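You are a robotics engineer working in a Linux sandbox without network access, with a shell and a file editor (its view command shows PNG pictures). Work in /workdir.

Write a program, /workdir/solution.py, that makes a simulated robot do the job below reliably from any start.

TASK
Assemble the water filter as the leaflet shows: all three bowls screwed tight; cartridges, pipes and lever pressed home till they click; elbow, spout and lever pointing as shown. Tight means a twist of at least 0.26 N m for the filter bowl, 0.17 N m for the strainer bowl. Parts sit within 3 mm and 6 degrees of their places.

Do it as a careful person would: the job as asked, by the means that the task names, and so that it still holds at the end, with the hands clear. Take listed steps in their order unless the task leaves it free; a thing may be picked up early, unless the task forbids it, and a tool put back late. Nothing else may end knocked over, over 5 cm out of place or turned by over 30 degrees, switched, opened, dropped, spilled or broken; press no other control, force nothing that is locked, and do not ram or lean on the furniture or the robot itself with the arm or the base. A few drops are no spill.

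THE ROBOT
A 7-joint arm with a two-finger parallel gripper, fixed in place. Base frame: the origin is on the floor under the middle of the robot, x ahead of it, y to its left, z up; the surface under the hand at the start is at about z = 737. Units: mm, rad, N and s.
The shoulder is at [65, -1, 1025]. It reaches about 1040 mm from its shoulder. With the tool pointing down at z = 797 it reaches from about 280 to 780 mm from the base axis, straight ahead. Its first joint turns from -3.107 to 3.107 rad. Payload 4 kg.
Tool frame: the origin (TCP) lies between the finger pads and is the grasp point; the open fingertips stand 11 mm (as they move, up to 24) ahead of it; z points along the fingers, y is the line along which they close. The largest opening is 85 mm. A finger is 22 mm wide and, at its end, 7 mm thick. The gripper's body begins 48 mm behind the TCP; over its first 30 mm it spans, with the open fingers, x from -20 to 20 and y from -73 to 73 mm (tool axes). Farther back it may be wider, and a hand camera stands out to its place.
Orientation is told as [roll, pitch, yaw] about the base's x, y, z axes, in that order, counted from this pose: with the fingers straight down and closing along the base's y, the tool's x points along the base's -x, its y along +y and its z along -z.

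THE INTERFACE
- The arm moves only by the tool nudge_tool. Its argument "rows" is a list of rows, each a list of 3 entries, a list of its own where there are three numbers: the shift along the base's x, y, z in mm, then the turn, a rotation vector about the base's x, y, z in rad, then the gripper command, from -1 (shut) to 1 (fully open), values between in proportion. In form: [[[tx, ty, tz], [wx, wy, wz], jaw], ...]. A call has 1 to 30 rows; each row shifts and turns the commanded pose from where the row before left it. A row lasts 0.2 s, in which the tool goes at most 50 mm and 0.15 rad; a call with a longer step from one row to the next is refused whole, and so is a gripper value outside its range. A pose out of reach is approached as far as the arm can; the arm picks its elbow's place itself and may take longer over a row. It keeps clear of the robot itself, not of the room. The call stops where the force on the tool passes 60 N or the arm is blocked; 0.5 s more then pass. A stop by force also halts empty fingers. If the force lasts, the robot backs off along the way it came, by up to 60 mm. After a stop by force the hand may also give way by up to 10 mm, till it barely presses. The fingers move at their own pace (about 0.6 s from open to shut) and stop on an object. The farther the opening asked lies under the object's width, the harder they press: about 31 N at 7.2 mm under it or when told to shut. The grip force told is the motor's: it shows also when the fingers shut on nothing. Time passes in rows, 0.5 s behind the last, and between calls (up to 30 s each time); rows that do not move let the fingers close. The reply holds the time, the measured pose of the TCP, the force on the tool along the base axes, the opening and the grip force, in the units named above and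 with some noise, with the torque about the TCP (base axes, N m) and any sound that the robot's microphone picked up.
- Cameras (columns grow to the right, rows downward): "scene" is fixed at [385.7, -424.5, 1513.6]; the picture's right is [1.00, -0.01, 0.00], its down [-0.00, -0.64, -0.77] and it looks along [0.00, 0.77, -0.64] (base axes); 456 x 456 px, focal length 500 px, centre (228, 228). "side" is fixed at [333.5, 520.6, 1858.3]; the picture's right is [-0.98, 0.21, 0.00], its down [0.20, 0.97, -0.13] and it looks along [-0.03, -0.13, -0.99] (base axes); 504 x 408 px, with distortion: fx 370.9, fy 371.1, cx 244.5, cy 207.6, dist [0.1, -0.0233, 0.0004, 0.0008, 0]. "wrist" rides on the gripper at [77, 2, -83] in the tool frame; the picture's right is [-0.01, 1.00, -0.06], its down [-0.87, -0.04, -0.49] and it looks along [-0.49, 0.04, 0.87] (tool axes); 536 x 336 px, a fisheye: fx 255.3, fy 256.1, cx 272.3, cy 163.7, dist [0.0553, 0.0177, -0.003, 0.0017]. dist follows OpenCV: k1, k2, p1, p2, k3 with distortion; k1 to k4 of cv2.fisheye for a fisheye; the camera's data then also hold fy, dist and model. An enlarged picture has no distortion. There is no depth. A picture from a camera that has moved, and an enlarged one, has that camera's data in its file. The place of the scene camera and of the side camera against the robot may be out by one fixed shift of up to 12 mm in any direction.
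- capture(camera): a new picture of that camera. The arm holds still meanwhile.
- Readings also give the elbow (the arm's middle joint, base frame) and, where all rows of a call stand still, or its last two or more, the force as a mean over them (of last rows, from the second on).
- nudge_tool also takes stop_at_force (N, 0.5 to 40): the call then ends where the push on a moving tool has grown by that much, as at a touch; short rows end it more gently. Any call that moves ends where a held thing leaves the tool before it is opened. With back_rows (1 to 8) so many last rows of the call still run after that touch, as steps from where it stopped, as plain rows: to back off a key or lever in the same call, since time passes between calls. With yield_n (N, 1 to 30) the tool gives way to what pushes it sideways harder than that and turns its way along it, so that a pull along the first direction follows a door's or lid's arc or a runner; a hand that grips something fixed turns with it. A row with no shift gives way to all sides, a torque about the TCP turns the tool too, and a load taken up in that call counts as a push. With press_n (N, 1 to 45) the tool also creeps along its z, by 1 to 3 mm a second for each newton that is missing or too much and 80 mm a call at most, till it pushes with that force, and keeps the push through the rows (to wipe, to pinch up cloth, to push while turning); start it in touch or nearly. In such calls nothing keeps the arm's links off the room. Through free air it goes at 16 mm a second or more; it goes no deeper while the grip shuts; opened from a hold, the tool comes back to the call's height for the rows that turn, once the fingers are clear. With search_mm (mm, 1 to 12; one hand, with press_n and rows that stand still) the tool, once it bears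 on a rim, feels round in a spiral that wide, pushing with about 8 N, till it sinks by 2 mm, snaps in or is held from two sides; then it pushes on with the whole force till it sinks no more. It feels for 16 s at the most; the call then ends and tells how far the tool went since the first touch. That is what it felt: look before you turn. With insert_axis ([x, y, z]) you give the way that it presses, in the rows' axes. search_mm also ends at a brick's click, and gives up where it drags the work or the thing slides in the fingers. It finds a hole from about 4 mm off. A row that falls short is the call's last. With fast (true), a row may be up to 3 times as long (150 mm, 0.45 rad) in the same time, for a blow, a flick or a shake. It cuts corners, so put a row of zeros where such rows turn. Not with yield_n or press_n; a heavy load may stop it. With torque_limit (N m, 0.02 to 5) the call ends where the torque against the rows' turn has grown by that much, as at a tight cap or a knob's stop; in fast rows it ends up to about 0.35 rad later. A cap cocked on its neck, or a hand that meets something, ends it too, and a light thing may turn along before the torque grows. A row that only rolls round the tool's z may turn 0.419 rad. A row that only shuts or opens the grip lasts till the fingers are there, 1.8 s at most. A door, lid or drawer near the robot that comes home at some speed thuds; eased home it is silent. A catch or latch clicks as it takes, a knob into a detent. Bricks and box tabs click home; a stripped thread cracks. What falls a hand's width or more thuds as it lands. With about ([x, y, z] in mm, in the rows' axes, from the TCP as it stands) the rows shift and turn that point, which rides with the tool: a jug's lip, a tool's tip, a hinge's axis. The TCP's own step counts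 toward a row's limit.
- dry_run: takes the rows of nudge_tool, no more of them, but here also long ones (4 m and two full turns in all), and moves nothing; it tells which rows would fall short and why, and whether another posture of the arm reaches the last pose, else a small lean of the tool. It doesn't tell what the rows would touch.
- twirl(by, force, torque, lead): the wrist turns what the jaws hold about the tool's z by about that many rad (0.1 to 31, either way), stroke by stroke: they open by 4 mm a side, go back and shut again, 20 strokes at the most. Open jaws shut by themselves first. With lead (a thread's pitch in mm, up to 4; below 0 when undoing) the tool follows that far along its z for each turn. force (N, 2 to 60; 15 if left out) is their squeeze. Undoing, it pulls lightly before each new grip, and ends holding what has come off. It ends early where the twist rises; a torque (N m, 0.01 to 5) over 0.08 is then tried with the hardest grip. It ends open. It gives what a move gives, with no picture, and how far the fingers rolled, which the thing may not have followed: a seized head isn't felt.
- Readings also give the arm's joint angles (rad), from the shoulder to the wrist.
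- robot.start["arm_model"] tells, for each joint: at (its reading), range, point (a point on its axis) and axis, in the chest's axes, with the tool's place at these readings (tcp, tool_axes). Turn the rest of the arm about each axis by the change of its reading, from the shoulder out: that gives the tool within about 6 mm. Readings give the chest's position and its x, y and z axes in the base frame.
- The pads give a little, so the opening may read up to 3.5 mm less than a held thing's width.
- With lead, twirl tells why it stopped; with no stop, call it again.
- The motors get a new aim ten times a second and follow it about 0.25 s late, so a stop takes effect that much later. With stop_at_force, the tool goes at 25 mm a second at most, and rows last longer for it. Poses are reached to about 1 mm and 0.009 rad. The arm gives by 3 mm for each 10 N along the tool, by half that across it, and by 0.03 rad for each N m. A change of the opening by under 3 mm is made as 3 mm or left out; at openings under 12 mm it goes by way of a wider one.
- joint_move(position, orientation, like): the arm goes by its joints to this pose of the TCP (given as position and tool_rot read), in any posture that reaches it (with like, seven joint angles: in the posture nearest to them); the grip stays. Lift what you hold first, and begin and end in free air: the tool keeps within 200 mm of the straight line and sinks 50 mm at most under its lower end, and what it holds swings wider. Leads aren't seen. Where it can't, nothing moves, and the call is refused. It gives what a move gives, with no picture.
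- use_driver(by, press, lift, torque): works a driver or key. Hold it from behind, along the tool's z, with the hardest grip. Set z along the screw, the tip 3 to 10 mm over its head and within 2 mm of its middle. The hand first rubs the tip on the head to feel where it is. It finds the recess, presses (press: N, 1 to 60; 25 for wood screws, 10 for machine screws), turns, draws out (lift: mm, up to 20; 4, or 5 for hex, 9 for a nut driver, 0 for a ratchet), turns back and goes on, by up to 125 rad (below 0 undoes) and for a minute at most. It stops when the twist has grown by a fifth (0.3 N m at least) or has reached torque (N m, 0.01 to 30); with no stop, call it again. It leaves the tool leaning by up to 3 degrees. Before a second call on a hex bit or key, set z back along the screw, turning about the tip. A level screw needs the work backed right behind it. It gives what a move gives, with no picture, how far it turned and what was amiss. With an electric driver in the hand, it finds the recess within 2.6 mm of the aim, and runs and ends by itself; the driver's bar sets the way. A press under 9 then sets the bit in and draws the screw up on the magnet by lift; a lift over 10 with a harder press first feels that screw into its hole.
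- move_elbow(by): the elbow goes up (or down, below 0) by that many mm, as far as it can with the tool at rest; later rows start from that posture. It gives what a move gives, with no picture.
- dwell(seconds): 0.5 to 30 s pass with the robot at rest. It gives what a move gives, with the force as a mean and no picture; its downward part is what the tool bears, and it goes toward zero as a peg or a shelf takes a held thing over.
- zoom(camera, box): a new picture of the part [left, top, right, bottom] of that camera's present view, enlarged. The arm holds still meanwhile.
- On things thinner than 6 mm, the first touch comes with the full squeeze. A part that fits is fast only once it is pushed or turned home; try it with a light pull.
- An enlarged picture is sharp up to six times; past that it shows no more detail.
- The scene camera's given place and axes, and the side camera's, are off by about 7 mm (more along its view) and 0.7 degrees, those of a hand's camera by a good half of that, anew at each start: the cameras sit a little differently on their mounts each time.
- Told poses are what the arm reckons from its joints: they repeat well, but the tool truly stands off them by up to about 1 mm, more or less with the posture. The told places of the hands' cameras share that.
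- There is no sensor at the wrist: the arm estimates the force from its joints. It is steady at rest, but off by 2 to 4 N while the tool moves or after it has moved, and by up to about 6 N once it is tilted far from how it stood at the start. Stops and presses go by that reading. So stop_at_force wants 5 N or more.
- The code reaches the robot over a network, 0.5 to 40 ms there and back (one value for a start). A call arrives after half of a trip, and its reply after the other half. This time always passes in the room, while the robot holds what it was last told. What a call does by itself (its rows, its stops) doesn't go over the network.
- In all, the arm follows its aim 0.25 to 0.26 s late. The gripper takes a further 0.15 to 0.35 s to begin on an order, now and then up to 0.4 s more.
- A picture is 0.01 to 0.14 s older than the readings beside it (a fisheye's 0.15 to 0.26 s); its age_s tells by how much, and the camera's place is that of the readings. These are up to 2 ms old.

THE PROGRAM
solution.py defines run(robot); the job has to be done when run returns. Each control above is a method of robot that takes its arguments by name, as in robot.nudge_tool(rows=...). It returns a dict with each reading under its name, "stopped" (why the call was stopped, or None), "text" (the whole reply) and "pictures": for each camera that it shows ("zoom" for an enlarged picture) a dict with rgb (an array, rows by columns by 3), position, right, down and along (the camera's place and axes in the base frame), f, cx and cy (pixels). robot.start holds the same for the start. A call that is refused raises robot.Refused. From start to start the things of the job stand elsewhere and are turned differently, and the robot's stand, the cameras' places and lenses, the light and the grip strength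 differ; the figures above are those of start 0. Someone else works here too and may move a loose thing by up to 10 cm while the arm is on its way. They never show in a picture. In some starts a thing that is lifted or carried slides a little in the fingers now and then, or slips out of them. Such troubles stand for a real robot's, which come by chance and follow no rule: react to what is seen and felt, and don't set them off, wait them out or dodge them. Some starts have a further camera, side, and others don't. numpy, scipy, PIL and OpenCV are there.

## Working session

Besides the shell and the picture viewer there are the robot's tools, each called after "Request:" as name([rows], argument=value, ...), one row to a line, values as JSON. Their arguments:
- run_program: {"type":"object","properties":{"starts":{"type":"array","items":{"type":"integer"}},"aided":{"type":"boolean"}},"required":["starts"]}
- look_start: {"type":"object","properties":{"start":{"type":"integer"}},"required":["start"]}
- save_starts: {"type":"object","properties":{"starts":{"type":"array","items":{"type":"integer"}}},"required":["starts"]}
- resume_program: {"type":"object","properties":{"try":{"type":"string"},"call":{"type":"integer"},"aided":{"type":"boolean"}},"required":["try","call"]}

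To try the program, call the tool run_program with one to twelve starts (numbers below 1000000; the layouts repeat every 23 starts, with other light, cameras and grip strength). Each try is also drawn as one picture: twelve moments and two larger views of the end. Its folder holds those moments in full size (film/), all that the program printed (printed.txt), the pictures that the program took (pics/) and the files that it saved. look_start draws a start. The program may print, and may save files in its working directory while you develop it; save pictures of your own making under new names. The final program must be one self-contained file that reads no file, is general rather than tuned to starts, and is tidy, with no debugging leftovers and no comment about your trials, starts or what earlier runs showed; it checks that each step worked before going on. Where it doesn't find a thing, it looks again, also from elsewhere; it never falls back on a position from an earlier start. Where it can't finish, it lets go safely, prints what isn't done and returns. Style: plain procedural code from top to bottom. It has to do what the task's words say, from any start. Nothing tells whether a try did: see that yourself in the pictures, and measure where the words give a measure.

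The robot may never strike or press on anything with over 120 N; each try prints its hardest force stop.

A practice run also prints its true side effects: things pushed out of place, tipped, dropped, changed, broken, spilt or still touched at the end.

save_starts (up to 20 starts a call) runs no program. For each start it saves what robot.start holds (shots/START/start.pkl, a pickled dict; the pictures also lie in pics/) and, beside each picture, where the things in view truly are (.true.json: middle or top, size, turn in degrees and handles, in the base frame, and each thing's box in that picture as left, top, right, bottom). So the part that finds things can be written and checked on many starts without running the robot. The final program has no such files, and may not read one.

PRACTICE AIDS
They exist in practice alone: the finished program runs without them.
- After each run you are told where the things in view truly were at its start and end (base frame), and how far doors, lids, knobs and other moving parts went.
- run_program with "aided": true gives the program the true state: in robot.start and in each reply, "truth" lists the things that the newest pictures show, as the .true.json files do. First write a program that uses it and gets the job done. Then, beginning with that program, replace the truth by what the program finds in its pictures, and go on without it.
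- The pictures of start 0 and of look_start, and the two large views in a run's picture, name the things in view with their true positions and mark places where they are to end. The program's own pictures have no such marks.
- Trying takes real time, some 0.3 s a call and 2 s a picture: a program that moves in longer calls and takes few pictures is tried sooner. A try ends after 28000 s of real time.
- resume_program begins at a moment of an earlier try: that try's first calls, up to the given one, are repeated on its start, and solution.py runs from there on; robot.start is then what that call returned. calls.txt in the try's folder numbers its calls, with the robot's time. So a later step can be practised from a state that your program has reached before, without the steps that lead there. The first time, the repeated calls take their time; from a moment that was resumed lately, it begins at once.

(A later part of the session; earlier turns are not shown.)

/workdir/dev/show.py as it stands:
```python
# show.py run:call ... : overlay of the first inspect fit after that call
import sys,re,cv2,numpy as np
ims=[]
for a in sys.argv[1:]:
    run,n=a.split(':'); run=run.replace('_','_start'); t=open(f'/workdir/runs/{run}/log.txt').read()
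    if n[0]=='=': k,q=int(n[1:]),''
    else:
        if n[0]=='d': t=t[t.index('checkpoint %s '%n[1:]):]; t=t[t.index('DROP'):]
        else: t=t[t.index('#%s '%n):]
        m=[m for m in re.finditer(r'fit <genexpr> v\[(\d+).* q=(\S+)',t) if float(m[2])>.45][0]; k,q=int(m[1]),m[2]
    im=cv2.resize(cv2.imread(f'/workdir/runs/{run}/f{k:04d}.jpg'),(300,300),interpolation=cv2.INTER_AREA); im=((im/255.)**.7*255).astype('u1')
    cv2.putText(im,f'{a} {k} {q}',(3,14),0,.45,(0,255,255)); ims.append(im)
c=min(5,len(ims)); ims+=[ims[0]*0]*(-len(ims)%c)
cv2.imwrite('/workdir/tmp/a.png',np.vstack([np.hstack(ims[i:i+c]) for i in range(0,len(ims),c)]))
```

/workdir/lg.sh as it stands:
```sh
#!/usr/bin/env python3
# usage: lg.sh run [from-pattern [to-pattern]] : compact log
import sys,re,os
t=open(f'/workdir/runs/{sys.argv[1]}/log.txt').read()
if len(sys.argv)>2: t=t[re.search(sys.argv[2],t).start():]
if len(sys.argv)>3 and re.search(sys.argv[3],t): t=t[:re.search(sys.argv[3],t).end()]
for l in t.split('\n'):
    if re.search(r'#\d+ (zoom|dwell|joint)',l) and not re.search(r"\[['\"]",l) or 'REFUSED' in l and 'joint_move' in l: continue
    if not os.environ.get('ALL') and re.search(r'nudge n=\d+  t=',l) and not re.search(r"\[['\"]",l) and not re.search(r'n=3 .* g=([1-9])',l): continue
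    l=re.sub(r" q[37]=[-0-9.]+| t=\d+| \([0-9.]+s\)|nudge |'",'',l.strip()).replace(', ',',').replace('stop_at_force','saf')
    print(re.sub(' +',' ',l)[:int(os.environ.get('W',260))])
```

```bash
cd /workdir && W=200 ./lg.sh 025_start36 'STEP.*4' 'STEP.*5' 2>/dev/null | head -150; grep -n STEP runs/025_start36/log.txt | head -14
```

```text
STEP 1 seal ring True manifold moved 0.4 mm -0.1 deg
== checkpoint 2 144 real 1128
fit <genexpr> v[150,153] q=0.63 d=[-0.1 -0.8 0.6] rot=[-0.0,0.0,-0.0]
fit <genexpr> v[150,153] q=0.78 d=[ 0.4 -0.5 0.7] rot=[-0.0,0.0,-0.0]
> plan_moves white cartridge [(0.8,tilt 60 w 30,True)] @153
fit reach_for v[157] q=0.76 d=[ 0.3 0.3 -0. ] rot=[0.0,-0.0,-0.0]
#158 n=6 {saf: 9} p=[382.2,306.1,774.6] F=[0.2,1.5,1.7] M=[-0.24,-0.31,0.21] w=52.5 g=0.1 
#159 n=3 p=[382.1,306.2,774.7] F=[0.2,1.44,1.79] M=[-0.23,-0.31,0.22] w=30.0 g=65.1 
#160 n=7 {saf: 12} p=[382.6,306.2,835.3] F=[0.7,0.2,0.0] M=[-0.12,-0.06,-0.1] w=30.0 g=63.8 
fit see_in_hand v[164,165] q=0.83 d=[-0.3 -0.3 0.3] rot=[-0.0,0.0,0.0]
fit see_in_hand v[164,165] q=0.83 d=[-0.3 -0.3 0.4] rot=[-0.0,0.0,0.0]
fit track_manifold v[166,167] q=0.70 d=[ 0.2 -0.4 0. ] rot=[-0.0,0.0,0.0]
#168 n=2 {saf: 9} p=[592.9,230.0,853.6] F=[-0.4,-1.1,0.6] M=[0.07,-0.08,-0.28] w=30.0 g=64.5 
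#169 n=1 {saf: 9} p=[592.8,230.0,849.0] F=[-0.2,-0.8,1.0] M=[-0.04,-0.14,-0.18] w=30.0 g=64.0 
#170 n=8 {saf: 7} p=[593.1,230.0,843.2] F=[-0.5,-0.8,3.7] M=[-0.05,0.0,-0.09] w=30.0 g=64.2 
> put_on_seat True foot [-0.1 0.2 45.9] @170
#171 n=3 p=[593.0,230.3,843.1] F=[-0.19,-0.6,3.15] M=[-0.04,0.04,0.03] w=30.0 g=64.3 
#172 n=23 {saf: 40.0} p=[592.8,229.6,830.6] F=[2.0,-1.8,25.0] M=[0.13,0.2,-0.28] w=30.0 g=64.3 [heard: snap]
> press True @173
fit track_manifold v[184] q=0.81 d=[-0.3 0. -0. ] rot=[0.0,0.0,-0.0]
fit examine v[179,182,183] q=0.82 d=[-0.5 -0.1 0.1] rot=[0.0,-0.01,-0.0]
> examine white cartridge True off [-0.2 -0.2] foot 32.9 tilt 0.4 yaw -15.1 @184
STEP 2 white cartridge True manifold moved 0.4 mm 0.0 deg
== checkpoint 3 184 real 1236
fit <genexpr> v[190,193] q=0.86 d=[-0.3 -0.4 0.4] rot=[-0.0,0.0,-0.0]
fit <genexpr> v[190,193] q=0.74 d=[0.1 0.2 0.4] rot=[-0.0,0.0,-0.0]
> plan_moves black cartridge [(1.4,tilt 60 w 30,True)] @193
fit reach_for v[197] q=0.84 d=[ 0.1 -0. 0. ] rot=[0.0,-0.0,0.0]
#198 n=6 {saf: 9} p=[427.2,198.3,774.9] F=[-0.8,-1.6,1.3] M=[0.1,-0.12,-0.18] w=53.1 g=0.1 
#199 n=3 p=[427.3,198.3,775.0] F=[-0.8,-1.49,1.46] M=[0.07,-0.1,-0.23] w=30.0 g=65.2 
#200 n=6 {saf: 12} p=[427.5,197.9,835.2] F=[-0.1,-1.0,-1.2] M=[0.11,0.15,-0.22] w=30.0 g=64.7 
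fit see_in_hand v[206,207] q=0.81 d=[ 0.1 -0.7 -0.1] rot=[-0.01,-0.0,-0.0]
fit see_in_hand v[206,207] q=0.81 d=[ 0.2 -0.8 -0.1] rot=[-0.01,-0.0,-0.0]
fit track_manifold v[208,209] q=0.70 d=[ 0. -0.5 0. ] rot=[0.0,0.0,0.0]
#210 n=2 {saf: 9} p=[638.2,167.4,853.7] F=[-0.1,-2.1,0.2] M=[0.05,0.0,-0.14] w=29.7 g=64.2 
#211 n=1 {saf: 9} p=[638.5,167.4,849.6] F=[-0.3,-1.9,0.9] M=[-0.09,0.11,-0.09] w=29.7 g=64.8 
#212 n=8 {saf: 7} p=[638.7,167.5,843.3] F=[-1.0,-3.1,2.9] M=[0.13,0.0,-0.25] w=29.7 g=64.7 
> put_on_seat True foot [-0.1 0.4 45.6] @212
#213 n=3 p=[638.7,167.5,843.0] F=[-0.99,-3.03,3.5] M=[0.16,-0.02,-0.27] w=29.7 g=64.4 
#214 n=22 {saf: 40.0} p=[638.0,167.2,830.6] F=[0.1,-2.5,21.0] M=[0.31,0.21,-0.28] w=29.7 g=64.7 [heard: snap]
> press True @215
fit track_manifold v[226] q=0.80 d=[-0.5 0.4 0. ] rot=[0.0,0.0,-0.01]
fit examine v[221,224,225] q=0.86 d=[-0.6 -0.1 -0.2] rot=[0.0,-0.01,-0.0]
> examine black cartridge True off [-0.2 -0.2] foot 32.5 tilt 0.5 yaw -30.0 @226
STEP 3 black cartridge True manifold moved 0.4 mm -0.3 deg
== checkpoint 4 226 real 1372
fit <genexpr> v[232,235] q=0.81 d=[-0.3 -0.6 -0.3] rot=[-0.0,-0.0,0.02]
fit <genexpr> v[232,235] q=0.66 d=[ 2.2 -2.3 -0.5] rot=[-0.01,-0.01,0.01]
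> plan_moves filter bowl 1 [(0.3,tilt 60 w 51,True)] @235
fit reach_for v[240] q=0.83 d=[ 0.4 -0.2 0. ] rot=[-0.0,-0.0,-0.0]
#241 n=5 {saf: 9} p=[306.3,562.6,775.8] F=[-0.8,0.6,1.5] M=[-0.02,-0.16,-0.08] w=73.2 g=0.1 
#242 n=3 p=[306.0,562.8,776.3] F=[-0.54,0.9,1.37] M=[-0.24,0.08,-0.19] w=51.3 g=64.9 
#243 n=6 {saf: 12} p=[305.6,563.0,835.5] F=[-0.5,-0.3,-1.1] M=[0.18,-0.09,0.01] w=51.3 g=65.5 
fit see_in_hand v[249,250] q=0.32 d=[ 0.1 0.3 -0.1] rot=[0.0,-0.0,-0.0]
fit see_in_hand v[249,250] q=0.45 d=[ 14.6 -18.9 7. ] rot=[-0.38,-0.3,-0.0]
fit track_manifold v[251,252] q=0.80 d=[ 0.7 -0. 0. ] rot=[-0.0,-0.0,0.0]
#253 n=2 {saf: 9} p=[585.4,244.1,960.2] F=[1.2,1.7,1.1] M=[-0.08,0.09,-0.22] w=51.3 g=64.5 
#254 n=7 {saf: 9} p=[585.2,245.1,919.9] F=[0.0,1.7,0.2] M=[-0.21,0.12,-0.12] w=51.3 g=64.1 ["stopped in row 5: the force on the tool changed by as much as was asked; the commanded pose now lies on the
fit see_in_hand v[258,259] q=0.34 d=[-0.1 0.2 -0.3] rot=[0.0,-0.0,0.0]
fit see_in_hand v[258,259] q=0.41 d=[ 12.4 -15.9 10. ] rot=[-0.33,-0.26,-0.0]
fit track_manifold v[260,261] q=0.79 d=[-0.3 0.2 -0. ] rot=[-0.0,-0.0,-0.0]
#262 n=2 {saf: 9} p=[585.8,244.4,960.3] F=[-1.0,0.3,1.0] M=[-0.16,-0.02,0.05] w=51.3 g=64.1 
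#263 n=7 {saf: 9} p=[585.5,244.5,906.3] F=[-0.1,1.6,1.2] M=[-0.26,-0.01,-0.12] w=51.3 g=63.5 ["stopped in row 7: the force on the tool changed by as much as was asked; the commanded pose now lies on t
fit see_in_hand v[267,268] q=0.33 d=[-0.1 0.2 -0.1] rot=[0.0,0.0,-0.0]
fit see_in_hand v[267,268] q=0.45 d=[-13.6 16.7 8.6] rot=[0.24,0.21,0.0]
fit track_manifold v[269,270] q=0.80 d=[-0.2 0.3 -0. ] rot=[0.0,0.0,-0.0]
#271 n=2 {saf: 9} p=[584.7,243.5,960.8] F=[0.0,2.0,1.1] M=[0.01,0.03,-0.16] w=51.3 g=63.1 
#272 n=7 {saf: 9} p=[584.6,243.5,905.9] F=[-0.9,0.9,0.5] M=[-0.03,-0.09,-0.13] w=51.3 g=63.0 ["stopped in row 7: the force on the tool changed by as much as was asked; the commanded pose now lies on t
fit see_in_hand v[276,277] q=0.34 d=[ 0.1 0.2 -0.2] rot=[0.0,-0.0,-0.0]
fit see_in_hand v[276,277] q=0.40 d=[-4.7 5.7 22.2] rot=[0.37,0.3,0.0]
fit track_manifold v[278,279] q=0.79 d=[ 0.4 -0.5 0. ] rot=[-0.0,-0.0,0.0]
#280 n=2 {saf: 9} p=[586.9,243.5,959.8] F=[0.2,1.3,0.6] M=[-0.16,-0.04,-0.29] w=51.3 g=63.0 
#281 n=7 {saf: 9} p=[586.9,244.2,905.8] F=[0.5,0.8,0.9] M=[-0.24,0.22,-0.31] w=51.3 g=63.8 ["stopped in row 7: the force on the tool changed by as much as was asked; the commanded pose now lies on the
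fit see_in_hand v[285,286] q=0.34 d=[ 0.1 0.1 -0.1] rot=[0.0,-0.0,-0.0]
fit see_in_hand v[285,286] q=0.45 d=[-13.4 16.6 8.9] rot=[0.24,0.21,0.0]
fit track_manifold v[287,288] q=0.79 d=[-0.2 0.1 -0. ] rot=[-0.0,-0.0,-0.0]
#289 n=2 {saf: 9} p=[585.7,245.2,960.1] F=[-1.1,1.5,0.8] M=[-0.12,-0.06,-0.06] w=51.3 g=63.1 
#290 n=7 {saf: 9} p=[585.3,244.8,906.1] F=[-0.9,0.5,1.5] M=[-0.24,-0.05,-0.02] w=51.3 g=63.8 ["stopped in row 7: the force on the tool changed by as much as was asked; the commanded pose now lies on t
> put_on_seat False foot [ -1. -0.9 142.6] @291
> hover None @291
fit see_in_hand v[295,296] q=0.30 d=[-0.2 -0.1 0.1] rot=[-0.0,0.0,0.0]
fit see_in_hand v[295,296] q=0.39 d=[-1.5 1.4 -5. ] rot=[0.27,0.27,0.0]
#297 n=2 {saf: 8} p=[426.5,385.0,835.5] F=[-0.4,1.0,0.4] M=[-0.19,-0.07,-0.08] w=51.3 g=63.7 
#298 n=5 {saf: 7} p=[426.6,385.0,830.0] F=[-0.1,1.4,0.8] M=[-0.17,0.08,-0.12] w=51.3 g=63.5 
> lay_down None @300
fit recheck filter bowl 1 v[303] q=0.18 d=[0.6 0.1 0. ] rot=[-0.0,0.0,-0.0]
fit <genexpr> v[306,309,312] q=0.35 d=[-2.5 -2.7 -0.3] rot=[-0.01,-0.01,0.1]
fit <genexpr> v[306,309,312] q=0.32 d=[-0.7 -3.8 -0.5] rot=[-0.01,-0.01,0.11]
fit <genexpr> v[306,309,312] q=0.83 d=[0.7 0.7 1. ] rot=[-0.0,-0.01,-0.01]
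fit <genexpr> v[306,309,312] q=0.84 d=[-0.5 -0.6 -0.2] rot=[-0.0,-0.01,-0.01]
fit <genexpr> v[306,309,312] q=0.84 d=[-0.8 -0.3 1.2] rot=[-0.0,-0.0,0.01]
fit <genexpr> v[306,309,312] q=0.84 d=[-0.5 0.7 2.4] rot=[0.0,0.01,0.0]
fit <genexpr> v[306,309,312] q=0.84 d=[-0.8 -0.3 1.2] rot=[0.01,0.02,0.02]
fit <genexpr> v[306,309,312] q=0.84 d=[-0.8 -0.3 1.1] rot=[-0.0,-0.01,-0.01]
fit <genexpr> v[306,309,312] q=0.84 d=[ 0. 0. -0.] rot=[-0.0,-0.0,-0.0]
fit <genexpr> v[306,309,312] q=0.71 d=[ 2.1 -1.7 0.9] rot=[-0.01,-0.01,-0.0]
> plan_moves filter bowl 1 [(0.6,tilt 60 w 51,True)] @312
fit reach_for v[317] q=0.77 d=[-0.2 -0.1 0. ] rot=[0.0,0.0,0.0]
#318 n=5 {saf: 9} p=[441.6,376.0,779.8] F=[-0.1,0.9,1.3] M=[-0.08,0.02,-0.12] w=75.3 g=0.0 
#319 n=3 p=[441.4,375.9,781.1] F=[-0.29,0.42,2.03] M=[-0.06,-0.12,-0.08] w=50.4 g=64.6 
#320 n=6 {saf: 12} p=[442.1,377.3,840.0] F=[-0.1,-0.2,-0.8] M=[-0.08,-0.04,-0.02] w=50.4 g=65.0 
fit see_in_hand v[325,326] q=0.80 d=[-0.4 0.2 -0.1] rot=[-0.0,0.0,0.0]
fit see_in_hand v[325,326] q=0.80 d=[-0.4 0.3 -0.1] rot=[-0.0,0.0,0.0]
fit track_manifold v[327,328] q=0.68 d=[ 0.5 -0.3 0. ] rot=[-0.0,-0.0,-0.0]
#329 n=2 {saf: 9} p=[586.3,244.9,959.5] F=[0.4,0.4,0.4] M=[0.02,-0.08,-0.22] w=50.4 g=64.5 
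#330 n=7 {saf: 9} p=[586.4,243.9,885.7] F=[-1.4,1.5,1.7] M=[-0.03,0.04,0.04] w=50.4 g=64.3 
fit see_in_hand v[332,333] q=0.80 d=[-0. 0.3 -0. ] rot=[0.0,0.0,-0.0]
fit see_in_hand v[332,333] q=0.81 d=[-0.1 0.4 -0.1] rot=[0.01,0.0,-0.0]
#334 n=1 {saf: 9} p=[585.9,244.3,879.4] F=[-1.3,0.8,1.1] M=[0.05,0.04,-0.02] w=50.4 g=64.5 
#335 n=9 {saf: 7} p=[585.8,244.3,872.8] F=[-0.4,1.0,4.3] M=[-0.17,-0.14,-0.09] w=50.4 g=64.4 
> put_on_seat True foot [ 0.2 -0.3 45.2] @335
fit track_manifold v[346] q=0.77 d=[ 0.1 -0.4 0. ] rot=[0.0,0.0,-0.0]
fit examine v[341,344,345] q=0.82 d=[ 0.1 -0. 0.5] rot=[-0.0,-0.0,-0.0]
> examine filter bowl 1 True off [0.3 0.2] foot 45.7 tilt 0.2 yaw -179.7 @346
> clear_sweep filter bowl 1 5.34 @346
#349 n=4 {saf: 9} p=[588.9,240.2,894.0] F=[-0.7,-0.3,2.2] M=[0.11,-0.04,-0.1] w=61.2 g=0.0 
#350 n=3 p=[589.1,240.6,894.1] F=[-0.64,0.2,1.31] M=[-0.01,-0.13,-0.05] w=50.7 g=18.9 
#351 n=19 {torque_limit: 0.56} p=[588.7,240.8,893.0] F=[-1.7,1.9,0.6] M=[-0.12,-0.1,-0.16] w=50.7 g=18.2 
#352 n=18 {torque_limit: 0.56} p=[589.3,240.7,891.8] F=[0.5,1.5,2.9] M=[0.02,-0.12,-0.2] w=50.7 g=18.9 
#354 n=19 {torque_limit: 1.0} p=[589.2,240.2,890.3] F=[-0.2,-0.4,0.9] M=[0.0,-0.07,-0.14] w=62.1 g=0.1 
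#355 n=18 {torque_limit: 1.0} p=[589.0,240.7,891.3] F=[-1.0,-0.2,0.5] M=[-0.09,-0.21,-0.14] w=62.1 g=0.0 
#356 n=3 p=[589.1,240.4,891.3] F=[-1.13,-0.34,0.58] M=[-0.25,-0.13,-0.09] w=51.3 g=17.4 
#357 n=19 {torque_limit: 0.56} p=[589.2,240.5,890.1] F=[-0.2,1.7,4.0] M=[-0.03,0.07,-0.1] w=51.3 g=17.2 
#358 n=18 {torque_limit: 0.56} p=[588.6,240.2,888.7] F=[-3.2,-0.8,6.4] M=[0.13,-0.1,-0.19] w=51.3 g=17.0 
#360 n=19 {torque_limit: 1.0} p=[589.2,240.8,887.2] F=[-0.4,-1.4,0.6] M=[0.08,0.0,-0.23] w=61.5 g=0.0 
#361 n=18 {torque_limit: 1.0} p=[589.0,240.0,887.5] F=[-0.2,-0.5,0.1] M=[-0.07,0.02,-0.08] w=61.5 g=0.1 
#362 n=3 p=[589.0,240.1,887.5] F=[-0.17,-0.41,0.16] M=[-0.1,0.04,-0.1] w=51.3 g=18.4 
#363 n=15 {torque_limit: 0.56} p=[589.0,240.4,886.6] F=[0.0,-0.6,2.7] M=[-0.11,-0.13,-0.15] w=51.3 g=18.4 
#364 n=3 p=[589.0,240.4,886.7] F=[-0.04,-0.73,2.83] M=[-0.11,-0.15,-0.11] w=51.3 g=61.7 
#365 n=27 {torque_limit: 0.36} p=[589.0,240.5,886.2] F=[-1.7,0.2,12.7] M=[-0.28,0.24,0.0] w=51.3 g=61.9 
#366 n=27 {torque_limit: 0.36} p=[588.9,240.5,885.6] F=[-2.4,-0.7,10.0] M=[-0.08,0.04,0.13] w=51.3 g=61.8 
#367 n=26 {torque_limit: 0.36} p=[589.2,240.8,885.3] F=[-1.2,1.0,1.7] M=[-0.2,-0.27,-0.31] w=51.3 g=61.4 [stopped in row 7: the torque grew by the amount asked; the commanded pose is now the measured 
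#368 n=26 {torque_limit: 0.51} p=[589.2,241.0,885.2] F=[-1.2,0.9,1.6] M=[-0.26,-0.22,0.13] w=50.7 g=59.0 [stopped in row 12: the torque grew by the amount asked; the commanded pose is now the measured
#369 n=26 {torque_limit: 0.51} p=[589.5,241.2,885.3] F=[-1.0,1.3,1.5] M=[-0.29,-0.14,0.12] w=50.7 g=59.6 [stopped in row 4: the torque grew by the amount asked; the commanded pose is now the measured 
#370 n=26 {torque_limit: 0.51} p=[589.3,240.9,885.2] F=[-1.2,-0.5,4.9] M=[-0.01,-0.09,0.55] w=50.7 g=59.3 
#371 n=15 {torque_limit: 0.36} p=[587.6,240.6,885.3] F=[-1.3,-1.6,1.2] M=[0.32,-0.12,-0.17] w=50.4 g=58.7 [stopped in row 5: the torque grew by the amount asked; the commanded pose is now the measured
#372 n=26 {torque_limit: 0.51} p=[588.0,240.7,885.3] F=[-0.6,-1.3,1.3] M=[0.21,-0.03,-0.14] w=50.4 g=58.5 [stopped in row 5: the torque grew by the amount asked; the commanded pose is now the measured
#373 n=26 {torque_limit: 0.51} p=[588.0,240.7,885.3] F=[-0.7,-1.4,1.3] M=[0.22,-0.03,-0.09] w=50.4 g=58.1 [stopped in row 4: the torque grew by the amount asked; the commanded pose is now the measured
#374 n=26 {torque_limit: 0.51} p=[588.0,240.7,885.3] F=[-0.7,-1.1,1.4] M=[0.15,-0.02,-0.09] w=50.4 g=58.9 [stopped in row 4: the torque grew by the amount asked; the commanded pose is now the measured
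> screw_tight filter bowl 1 True @376
fit track_manifold v[385] q=0.32 d=[6.9 5.6 0. ] rot=[-0.0,0.0,-0.07]
> track_manifold False @385
fit track_manifold v[388] q=0.32 d=[-9.5 -9.3 0. ] rot=[0.0,0.0,-0.06]
> track_manifold False @388
fit refind_manifold v[388] q=0.71 d=[-11. 3.8 0. ] rot=[0.0,-0.0,0.56]
fit track_manifold v[391] q=0.79 d=[-0.3 0.1 -0. ] rot=[-0.0,-0.0,-0.0]
> refind_manifold True @391
fit track_manifold v[399] q=0.82 d=[-0.1 0.1 0. ] rot=[0.0,0.0,-0.0]
fit examine v[394,397,398] q=0.82 d=[ 0. -0.1 -7.5] rot=[0.0,-0.0,-0.0]
> examine filter bowl 1 True off [0.2 0.2] foot 37.9 tilt 0.2 yaw -179.7 @399
123:STEP 0 seal ring True manifold moved 1.1 mm 0.2 deg
178:STEP 1 seal ring True manifold moved 0.4 mm -0.1 deg
232:STEP 2 white cartridge True manifold moved 0.4 mm 0.0 deg
289:STEP 3 black cartridge True manifold moved 0.4 mm -0.3 deg
524:STEP 4 filter bowl True manifold moved 4.8 mm -14.0 deg
623:STEP 5 filter bowl True manifold moved 4.4 mm -0.8 deg
672:STEP 6 strainer gauze True manifold moved 0.1 mm -0.0 deg
834:STEP 7 strainer bowl True manifold moved 1.0 mm 0.0 deg
928:STEP 8 link pipe True manifold moved 1.1 mm -0.5 deg
1054:STEP 9 inlet elbow True manifold moved 0.3 mm 0.4 deg
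1107:STEP 10 tap lever True manifold moved 1.1 mm 0.0 deg
1160:STEP 11 curved spout True manifold moved 0.8 mm 0.5 deg
```

```bash
cd /workdir && cat src/20_arm.py
```

```text
# ---------------------------------------------------------------- the arm's model

MAST = np.array([-70.0, 165.0])  # on the robot's base, beside the shoulder


def chain(axes, points, angles):
    """The displacement of each link for a stack of joint angles."""
    total = np.tile(np.eye(4), (len(angles), 1, 1))
    links = []
    for k in range(angles.shape[1]):
        step = np.tile(np.eye(4), (len(angles), 1, 1))
        step[:, :3, :3] = turn(angles[:, k, None] * axes[k])
        step[:, :3, 3] = points[k] - step[:, :3, :3] @ points[k]
        total = total @ step
        links.append(total)
    return links


def read_arm(start):
    """The arm's joints and tool in the base frame, with all joint angles at zero."""
    model = start["arm_model"]
    chest = pose(start["chest position"], np.array(start["chest axes"]).T)
    axes, points = unit(model["axis"]) @ chest[:3, :3].T, carry(chest, model["point"])
    links = [link[0] for link in chain(axes, points, -np.array([model["at"]]))]
    tool = links[6] @ chest @ pose(model["tcp"], np.array(model["tool_axes"]).T)
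    axes = np.array([link[:3, :3] @ axis for link, axis in zip(links, axes)])
    points = np.array([carry(link, point) for link, point in zip(links, points)])
    hand_length = (tool[:3, 3] - points[5]) @ tool[:3, 2]
    return Record(axes=axes, points=points, tool=tool, range=np.array(model["range"]),
                  hand_length=hand_length, wrist=carry(tool, -hand_length * Z))


def tool_at(arm, joints):
    return chain(arm.axes, arm.points, joints)[6] @ arm.tool


def joints_for(arm, tools, swivel=0.0):
    """Joint angles, elbow up, for a stack of tool poses, and how far each set is from its limits and the mast."""
    wrist = tools[:, :3, 3] - arm.hand_length * tools[:, :3, 2]
    out = wrist - [arm.points[0, 0], arm.points[0, 1], arm.points[1, 2]]
    upper, fore = arm.points[3, 2] - arm.points[1, 2], arm.wrist[2] - arm.points[3, 2]
    bend = np.arccos(np.clip(((out ** 2).sum(1) - upper ** 2 - fore ** 2) / (2 * upper * fore), -1, 0.99))
    joints = np.zeros((len(tools), 7))
    aside = fore * np.sin(bend) * np.sin(swivel)
    ahead = np.sqrt(np.maximum((out[:, :2] ** 2).sum(1) - aside ** 2, 1))
    joints[:, 0] = np.arctan2(out[:, 1], out[:, 0]) + np.arctan2(aside, ahead)
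    joints[:, 1] = np.arctan2(ahead, out[:, 2]) - np.arctan2(fore * np.sin(bend) * np.cos(swivel),
                                                             upper + fore * np.cos(bend))
    joints[:, 2], joints[:, 3] = swivel, bend
    for _ in range(5):
        links = chain(arm.axes, arm.points, joints[:, :4])
        reached = carry(links[3], [arm.wrist])[:, 0]
        slopes = np.stack([np.cross(links[k][:, :3, :3] @ arm.axes[k],
                                    reached - carry(links[k], [arm.points[k]])[:, 0]) for k in (0, 1, 3)], 1)
        step = np.linalg.solve(slopes @ slopes.transpose(0, 2, 1) + 10 * np.eye(3),
                               slopes @ (wrist - reached)[..., None])
        joints[:, [0, 1, 3]] += np.clip(step[..., 0], -0.4, 0.4)
    basis = frame(arm.axes[4], np.cross(arm.axes[5], arm.axes[4]))
    rest = basis.T @ links[3][:, :3, :3].transpose(0, 2, 1) @ tools[:, :3, :3] @ arm.tool[:3, :3].T @ basis
    joints[:, 4] = np.arctan2(rest[:, 1, 2], rest[:, 0, 2])
    joints[:, 5] = np.arccos(np.clip(rest[:, 2, 2], -1, 1))
    joints[:, 6] = np.arctan2(rest[:, 2, 1], -rest[:, 2, 0]) * np.sign(arm.axes[6] @ arm.axes[4])
    slack = np.minimum(joints - arm.range[:, 0], arm.range[:, 1] - joints).min(1)
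    slack = np.min([slack, joints[:, 5] - 0.2, joints[:, 3] - 0.2, 2.3 - joints[:, 0],
                    (np.linalg.norm(wrist[:, :2] - MAST, axis=1) - 92) / 150], 0)
    return joints, np.where(np.linalg.norm(wrist - reached, axis=1) < 0.5, slack, -1.0)


def fingertip(opening):
    """How far the fingertips stand ahead of the TCP at an opening."""
    return np.sqrt(57.5 ** 2 - (opening / 2 - 5.7) ** 2) - 33.0


def finger_balls(opening):
    """Balls (x, y, z, radius) that cover the two fingertips, in the tool frame."""
    tip, half = fingertip(opening), opening / 2
    profile = [(0, 0), (7, 0), (0, 9), (10, 9), (0, 18), (13, 18), (0, 28), (14, 28), (0, 38), (16, 38)]
    return np.array([[x, side * (half + out), tip - back, 0.0]
                     for side in (-1, 1) for out, back in profile for x in np.linspace(-11, 11, 3 if out + back else 5)])


def hand_balls(job, opening):
    """Balls that cover the hand behind its fingertips, with its camera and the wrist."""
    tip, half = fingertip(opening), opening / 2
    outer = np.linspace((half + 25.5, tip - 51), (55.5 + opening / 12, -63.5 - opening * 0.28), 6)
    inner = [*np.linspace((half + 7.5, tip - 44.5), (13, -77), 5), (5, -66), (30, -80), (46, -84)]
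    balls = [[x, side * y, z, 7] for side in (-1, 1) for links, wide in ((outer, 7), (inner, 13))
             for y, z in links for x in (-wide, 0, wide)]
    balls += [[0, 0, z, 42] for z in range(-110, -290, -25)] + [[0, 0, -310, 65]]
    balls += [[-46, y, z, 16] for y in (-9, 9) for z in (-82, -98, -114)]
    balls += [[64, y, -155, 26] for y in (-30, 0, 30)]
    balls += [[*carry(job.mount, -12 * Z), 25], [55, 0, -112, 20]]
    return np.array(balls, float)


# ---------------------------------------------------------------- moving the arm

def gaps_of(job, balls, tools, ignore=()):
    """For each tool pose, the least gap between the balls and the room; wide gaps aren't told apart."""
    middle = balls[:, :3].mean(0)
    reach = (np.linalg.norm(balls[:, :3] - middle, axis=1) + balls[:, 3]).max()
    points, middles = carry(tools, balls[:, :3]), carry(tools, [middle])[:, 0]
    gaps = np.full(len(tools), 2 * ROOM)
    for name, solids in job.solids.items():
        for solid in [] if name in ignore else solids:
            near = distance_to(solid, middles) - reach < gaps
            if near.any():
                gaps[near] = np.minimum(gaps[near], (distance_to(solid, points[near]) - balls[:, 3]).min(1))
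    return gaps


def forearm_gaps(job, joints):
    link = chain(job.arm.axes, job.arm.points, joints[:, :4])[3]
    balls = np.column_stack([np.linspace(job.arm.points[3], job.arm.wrist, 6), np.full(6, 60.0)])
    return gaps_of(job, balls, link)


def travel_gaps(job, joints):
    balls = np.vstack([finger_balls(job.opening), hand_balls(job, job.opening), job.load])
    return np.minimum(gaps_of(job, balls, tool_at(job.arm, joints)), forearm_gaps(job, joints))


def note(job, reply, aim=None, braced=False):
    """Keeps the readings of a reply, and the commanded pose, from which the next rows count.

    That pose is drawn toward the measured one, so that small misses are made up for; but not while the hand is
    `braced` against something, where that would build up a force.
    """
    job.reply = reply
    job.tool = pose(reply["position"], Rotation.from_euler("xyz", reply["tool_rot"]).as_matrix() @ FINGERS_DOWN)
    job.opening = float(np.clip(reply["width"], 0, FULL_OPENING))
    job.force = np.array(reply.get("mean force", reply["wrist_force"]))
    job.joints = np.array(reply["joint angles"])
    job.clicks += sum(line.startswith("heard") and "snap" in line for line in reply["text"].splitlines())
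    job.aim = job.tool
    if aim is not None and not reply["stopped"]:
        shift, vector = difference(job.tool, aim)
        if braced:
            job.aim = aim
        elif np.linalg.norm(shift) < 2:
            job.aim = pose(job.tool[:3, 3] + 0.7 * shift, turn(0.7 * vector) @ job.tool[:3, :3])
    return reply


def follow(job, way, braced=False, **options):
    """Leads the tool through a list of poses. False if it was stopped."""
    for first in range(0, len(way), 28):
        rows, last = [], job.aim
        for aim in way[first:first + 28]:
            for step in straight_way(last, aim, 49.0, 0.148):
                shift, vector = difference(last, step)
                rows.append([shift.round(3).tolist(), vector.round(5).tolist(), job.jaw])
                last = step
        if note(job, job.robot.nudge_tool(rows=rows[:30], **options), last, braced)["stopped"]:
            return False
    return True


def glide(job, target, step=25.0, **options):
    return follow(job, straight_way(job.tool, target, step), **options)


def joint_way(start, end):
    return np.linspace(start, end, int(np.abs((end - start) / [0.02, 0.02, 0.05, 0.025, 0.04, 0.04, 0.08]).max()) + 2)


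def stations(job, joints, scattered):
    """Joint angles above some given ones and nearer to the robot, by which a way may lead."""
    tool = tool_at(job.arm, joints[None])[0]
    inward = -unit((tool[:3, 3] - job.arm.points[0]) * [1, 1, 0])
    poses = [shifted(tool, Z * up + inward * back) for up, back in ((50, 0), (120, 0), (60, 90), (160, 110))]
    for up in np.linspace(10, 220, scattered):
        shift, vector = job.chance.normal(size=(2, 3)) * (up + 30)
        poses.append(shifted(turned_about(tool, tool[:3, 3], vector / 900), Z * up + shift / 7 + inward * up / 5))
    for reach, height in ((450, 260), (400, 420)):
        place = job.arm.points[0] * [1, 1, 0] - inward * reach + Z * (job.level + height)
        poses.append(pose(place, frame(-Z, tool[:3, 0])))
    nodes = joints_for(job.arm, np.array(poses))[0]
    nodes[:-2] = joints + wrap(nodes[:-2] - joints)
    nodes = np.vstack([nodes, joints - np.outer([0.15, 0.35], np.eye(7)[1])])
    nodes[:, [3, 5]] = np.maximum(nodes[:, [3, 5]], 0.28)
    return np.clip(nodes, job.arm.range[:, 0] + 0.07, job.arm.range[:, 1] - 0.07)


def plan_way(job, target):
    """The joint angles at the corners of a clear way to a tool pose, or None. A narrow way is the second choice."""
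    (end,), (slack,) = joints_for(job.arm, target[None])
    if slack < 0 or travel_gaps(job, end[None])[0] < -2:
        return None
    for scattered, least in ((0, ROOM / 2), (40, 4.0)):
        nodes = np.vstack([job.joints, end, stations(job, job.joints, scattered), stations(job, end, scattered)])
        room = np.minimum(travel_gaps(job, nodes) - 2, ROOM)
        kept = (room >= least) | (np.arange(len(nodes)) < 2)
        way = shortest_way(job, nodes[kept], room[kept], least / 25)
        if way is not None:
            return way
    return None


def exposure(job, joints):
    """What it costs that a way carries the load high up, over the leaflet, or along the worktop's front edge."""
    if not job.held:
        return 0.0
    load = carry(tool_at(job.arm, joints), [job.load[:, :3].mean(0)])[:, 0]
    _, back, height = carry(inverse(job.worktop), load).T
    brink = np.clip(1 - (back - job.extent[0][1]) / (70 + height / 2), 0, 2)
    leaflet = np.min([distance_to(solid, load - np.outer(height, Z)) for solid in job.screens], 0) < 30
    return (0.12 * brink + 0.06 * leaflet + height / 12000).sum()


def shortest_way(job, nodes, room, widening):
    """The nodes of the shortest way from the first to the second, with at least each node's room round it."""
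    cost = np.abs((nodes[:, None] - nodes) * [1, 1, 0.4, 0.8, 0.5, 0.5, 0.3]).max(-1) + 0.05 + (ROOM - room) / ROOM
    clear = set()
    for _ in range(400):
        before = dijkstra(cost, indices=0, return_predecessors=True)[1]
        if before[1] < 0:
            break
        legs, node = [], 1
        while node:
            legs.insert(0, (before[node], node))
            node = before[node]
        if clear.issuperset(legs):
            return nodes[[b for _, b in legs]]
        a, b = next(leg for leg in legs if leg not in clear)
        way = joint_way(nodes[a], nodes[b])
        grown = widening * np.arange(len(way))
        if (travel_gaps(job, way) < np.minimum(np.minimum(room[a] + grown, room[b] + grown[::-1]), ROOM)).any():
            cost[a, b] = cost[b, a] = np.inf
        else:
            clear.add((a, b))
            cost[a, b] += exposure(job, way)
    return None


def swing_to(job, joints):
    """Goes straight to some joint angles: by the joints, or where that is refused, piece by piece by rows."""
    tool = tool_at(job.arm, joints[None])[0]
    angles = Rotation.from_matrix(tool[:3, :3] @ FINGERS_DOWN).as_euler("xyz")
    way = tool_at(job.arm, joint_way(job.joints, joints))[:0:-2][::-1]
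    for piece in np.array_split(way, min(len(way), 4)):
        try:
            note(job, job.robot.joint_move(position=tool[:3, 3].tolist(), orientation=angles.tolist(),
                                           like=joints.tolist()), tool)
            break
        except job.robot.Refused:
            if not follow(job, piece):
                break
    shift, vector = difference(job.tool, tool)
    return not job.reply["stopped"] and np.linalg.norm(shift) < 12 and np.linalg.norm(vector) < 0.06


def travel(job, target):
    """Takes the hand and its load to a pose through free air. False if it doesn't get there."""
    way = plan_way(job, target)
    if way is None and travel_gaps(job, job.joints[None])[0] < ROOM:
        glide(job, shifted(job.aim, Z * 45), stop_at_force=9)
        way = plan_way(job, target)
    return way is not None and all(swing_to(job, joints) for joints in way)


def rest(job, seconds=0.5):
    note(job, job.robot.dwell(seconds=seconds), job.aim)
```

```bash
cd /workdir && cat src/85_hand.py; python dev/show.py 025_36:=249 025_36:=250 025_36:=258 025_36:=259 025_36:=240 025_36:=303 2>&1 | tail -3
```

```text
# ---------------------------------------------------------------- taking and leaving parts

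SQUEEZE = {"seal ring": 2.2, "strainer gauze": 5.0}  # mm under the width
FIRM = 9.0  # the same for rigid parts


def stand_still(job, count, **options):
    reply = job.robot.nudge_tool(rows=[[[0, 0, 0], [0, 0, 0], job.jaw]] * count, **options)
    note(job, reply, None if options else job.aim, braced=True)


def set_jaws(job, opening):
    job.jaw = float(np.clip(2 * opening / FULL_OPENING - 1, -1, 1))
    stand_still(job, 3)


def drawn_back(job, tool):
    """Where the open hand best goes to get clear of a part: steeply up, or else back along its fingers."""
    balls = np.vstack([finger_balls(job.opening), hand_balls(job, job.opening)])
    ways = [np.array([shifted(tool, unit(way_out(tool) - back * tool[:3, 2]) * far) for far in range(10, 61, 10)])
            for back in (0, 1, 6)]
    return max(ways, key=lambda way: min(gaps_of(job, balls, way, ("table",)).min(), 2))[-1]


def rise(job):
    return glide(job, drawn_back(job, job.aim), 14)


def hold(job, part, where):
    """Notes that a part is in the hand, at this pose."""
    job.held, job.within = part, inverse(job.tool) @ where
    job.load = np.column_stack([carry(job.within, part.kind.balls[:, :3]), part.kind.balls[:, 3]])
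    part.racked = part.seated = False
    set_pose(job, part, None)


def held_pose(job):
    return job.tool @ job.within


def roomy_opening(job, part, where, tool, width):
    """The widest opening, within reason, at which the fingers clear what is round a part."""
    tools = np.array([shifted(tool, way_out(tool) * height) for height in (0, 20, 40)])
    for spare in (22, 16, 12):
        opening = min(width + spare, FULL_OPENING)
        balls = np.vstack([finger_balls(opening), hand_balls(job, opening)])
        if gaps_of(job, balls, tools, (part.name, "table")).min() > 5 and clears_part(job, part.kind, inverse(where) @ tool, opening):
            return opening
    return width + 8


def reach_for(job, part, where, grip):
    """Brings the open fingers round a part, with a last look on the way. Gives the part's pose, or None."""
    tool = where @ grip.hold
    set_jaws(job, roomy_opening(job, part, where, tool, grip.width))
    if not travel(job, drawn_back(job, tool)):
        return None
    rest(job)
    view = snap(job, part.last, part.kind.size + 15)
    seen, share = fit_pose([view], part.kind, where, (0.7, 0.7, 0.01, 0.001, 0.001, 0.02), screens_for(job, part.name))
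    if share < 0.36:
        return None
    if not glide(job, seen @ grip.hold, 12, stop_at_force=9):
        rise(job)
        return None
    return seen


def touch_round(job, width):
    """Shuts the fingers across a ring so lightly that it still fits over its neck, which may take a few goes."""
    asked = width - 1.6
    set_jaws(job, asked)
    for _ in range(3):
        miss = width - 1.35 - job.opening
        if not 0.4 < abs(miss) < 3:
            break
        set_jaws(job, width + 12)
        asked += 0.6 * miss
        set_jaws(job, asked)


def grasp(job, part, where, grip):
    """Grips a part. False if it isn't there, or isn't held."""
    begun = grip.askew or grip
    where = reach_for(job, part, where, begun)
    if where is None:
        return False
    if "ring" in part.name and grip.width > 30:
        touch_round(job, grip.width)
    else:
        set_jaws(job, grip.width - SQUEEZE.get(part.name.rstrip(" 12"), FIRM))
    if abs(job.opening + 1 - grip.width) > 4:
        set_jaws(job, max(job.opening, begun.width) + 8)
        rise(job)
        return False
    hold(job, part, where @ begun.hold @ inverse(grip.hold))
    job.grip, job.gripped = grip, job.opening
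    return True


def see_in_hand(job):
    """Measures how the held part sits between the fingers. False if it is no longer there."""
    rest(job)
    kind, where = job.held.kind, held_pose(job)
    if job.opening < job.gripped - 4 and job.opening < (job.jaw + 1) * FULL_OPENING / 2 + 1.5:
        return False
    middle = carry(where, kind.balls[:, :3].mean(0))
    views = [snap(job, middle, kind.size + 25)] + second_view(job, middle, kind.size + 25)
    squash = (job.grip.width - job.opening) / 56 if "ring" in job.held.name and job.opening > 30 else 0.0
    oval = np.diag([1 + 0.92 * squash, 1 - squash, 1, 1])
    pads, others = job.tool @ pose(14 * Z), screens_for(job, job.held.name)
    poses = [turned_about(where, pads[:3, 3], pads[:3, 1] * 0.06 * k) @ oval for k in sorted(range(-8, 9), key=abs)]
    poses += [] if kind.round else [where @ pose(axes=turn(Z * 0.08 * k)) for k in range(-5, 6) if k]
    shifts = lattice((-15, 16, 2.5), (0, 1), (-15, 16, 2.5)) @ pads[:3, :3].T
    skew = 0.01 if kind.round else 0.03
    stayed = fit_pose(views, kind, poses[0], (0.8, 0.5, 0.8, skew, 0.6 / kind.size, skew), others, pads)
    slid = fit_among(views, kind, poses, shifts, (1.5, 0.5, 1.5, skew, 0.05, skew), others, pads)
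    where, share = slid if slid[1] > stayed[1] + 0.04 else stayed
    if share > 0.5:
        hold(job, job.held, where @ inverse(oval))
    return share > 0.6 or "ring" not in job.held.name


def let_go(job):
    """Opens the fingers and lifts them off the part."""
    part, where = job.held, held_pose(job)
    set_jaws(job, roomy_opening(job, part, where, job.tool, job.opening + 1))
    job.held, job.load = None, np.zeros((0, 4))
    set_pose(job, part, where)
    rise(job)


def give_up_for_lost(job):
    """Notes that the held part has left the fingers somewhere under the hand."""
    part = job.held
    part.strayed, part.last = True, np.array([*job.tool[:2, 3], job.level])
    job.held, job.load = None, np.zeros((0, 4))
    rest(job, 3)


def hover(job, goals, extra, height):
    """Brings the held part over the handiest of some poses, and makes sure how it sits. Gives that pose, or None."""
    part = job.held
    for _ in range(4 if len(goals) else 0):
        tools = np.array(goals) @ inverse(job.within)
        turning = [np.linalg.norm(difference(job.tool, tool)[1]) for tool in tools]
        costs = np.minimum(pose_costs(job, part, tools, job.opening), pose_costs(job, part, tools, job.opening, 2.0) + 2)
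        costs += extra + 0.05 * np.array(turning)
        usable = (k for k in np.argsort(costs)[:6] if np.isfinite(costs[k]))
        best = next((k for k in usable if plan_way(job, shifted(tools[k], Z * height)) is not None), None)
        if best is None:
            return None
        arrived = travel(job, shifted(tools[best], Z * height))
        if not see_in_hand(job):
            give_up_for_lost(job)
            return None
        if not arrived:
            extra = extra + np.array([4 * max(1 - np.linalg.norm(difference(tools[best], tool)[1]), 0) for tool in tools])
        elif apart(part.kind, held_pose(job), shifted(goals[best], Z * height)) < 5:
            return goals[best]
    return None


def lead_to(job, where, step=12.0, **options):
    """Takes the held part straight to a pose."""
    return glide(job, where @ inverse(job.within), step, **options)


def lay_down(job, planned=None):
    """Lays the held part on the worktop: at a planned pose, else at rest at a free spot, else as it is held."""
    part, where = job.held, held_pose(job)
    spots = free_spots(job, part)
    foot = np.array([*carry(where, part.kind.middle)[:2], lowest_point(part.kind, where)])
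    at_rest = [like for spot in spots for lie in rests_at(job, part, spot) for like in likenesses(part, lie)]
    as_held = [spun @ shifted(where, -foot) for spot in spots for spun in spins(pose(spot), 12)]
    for poses in ([] if planned is None else [planned], at_rest, as_held):
        goal = hover(job, poses, 0.0, 25)
        if not job.held:
            return
        if goal is not None:
            if lead_to(job, shifted(goal, 5 * Z), stop_at_force=8):
                lead_to(job, shifted(goal, -0.5 * Z), 1.2, stop_at_force=7)
            break
    else:
        lead_to(job, shifted(held_pose(job), Z * (job.level - lowest_point(part.kind, held_pose(job)))), stop_at_force=7)
    part.strayed = True
    let_go(job)
```

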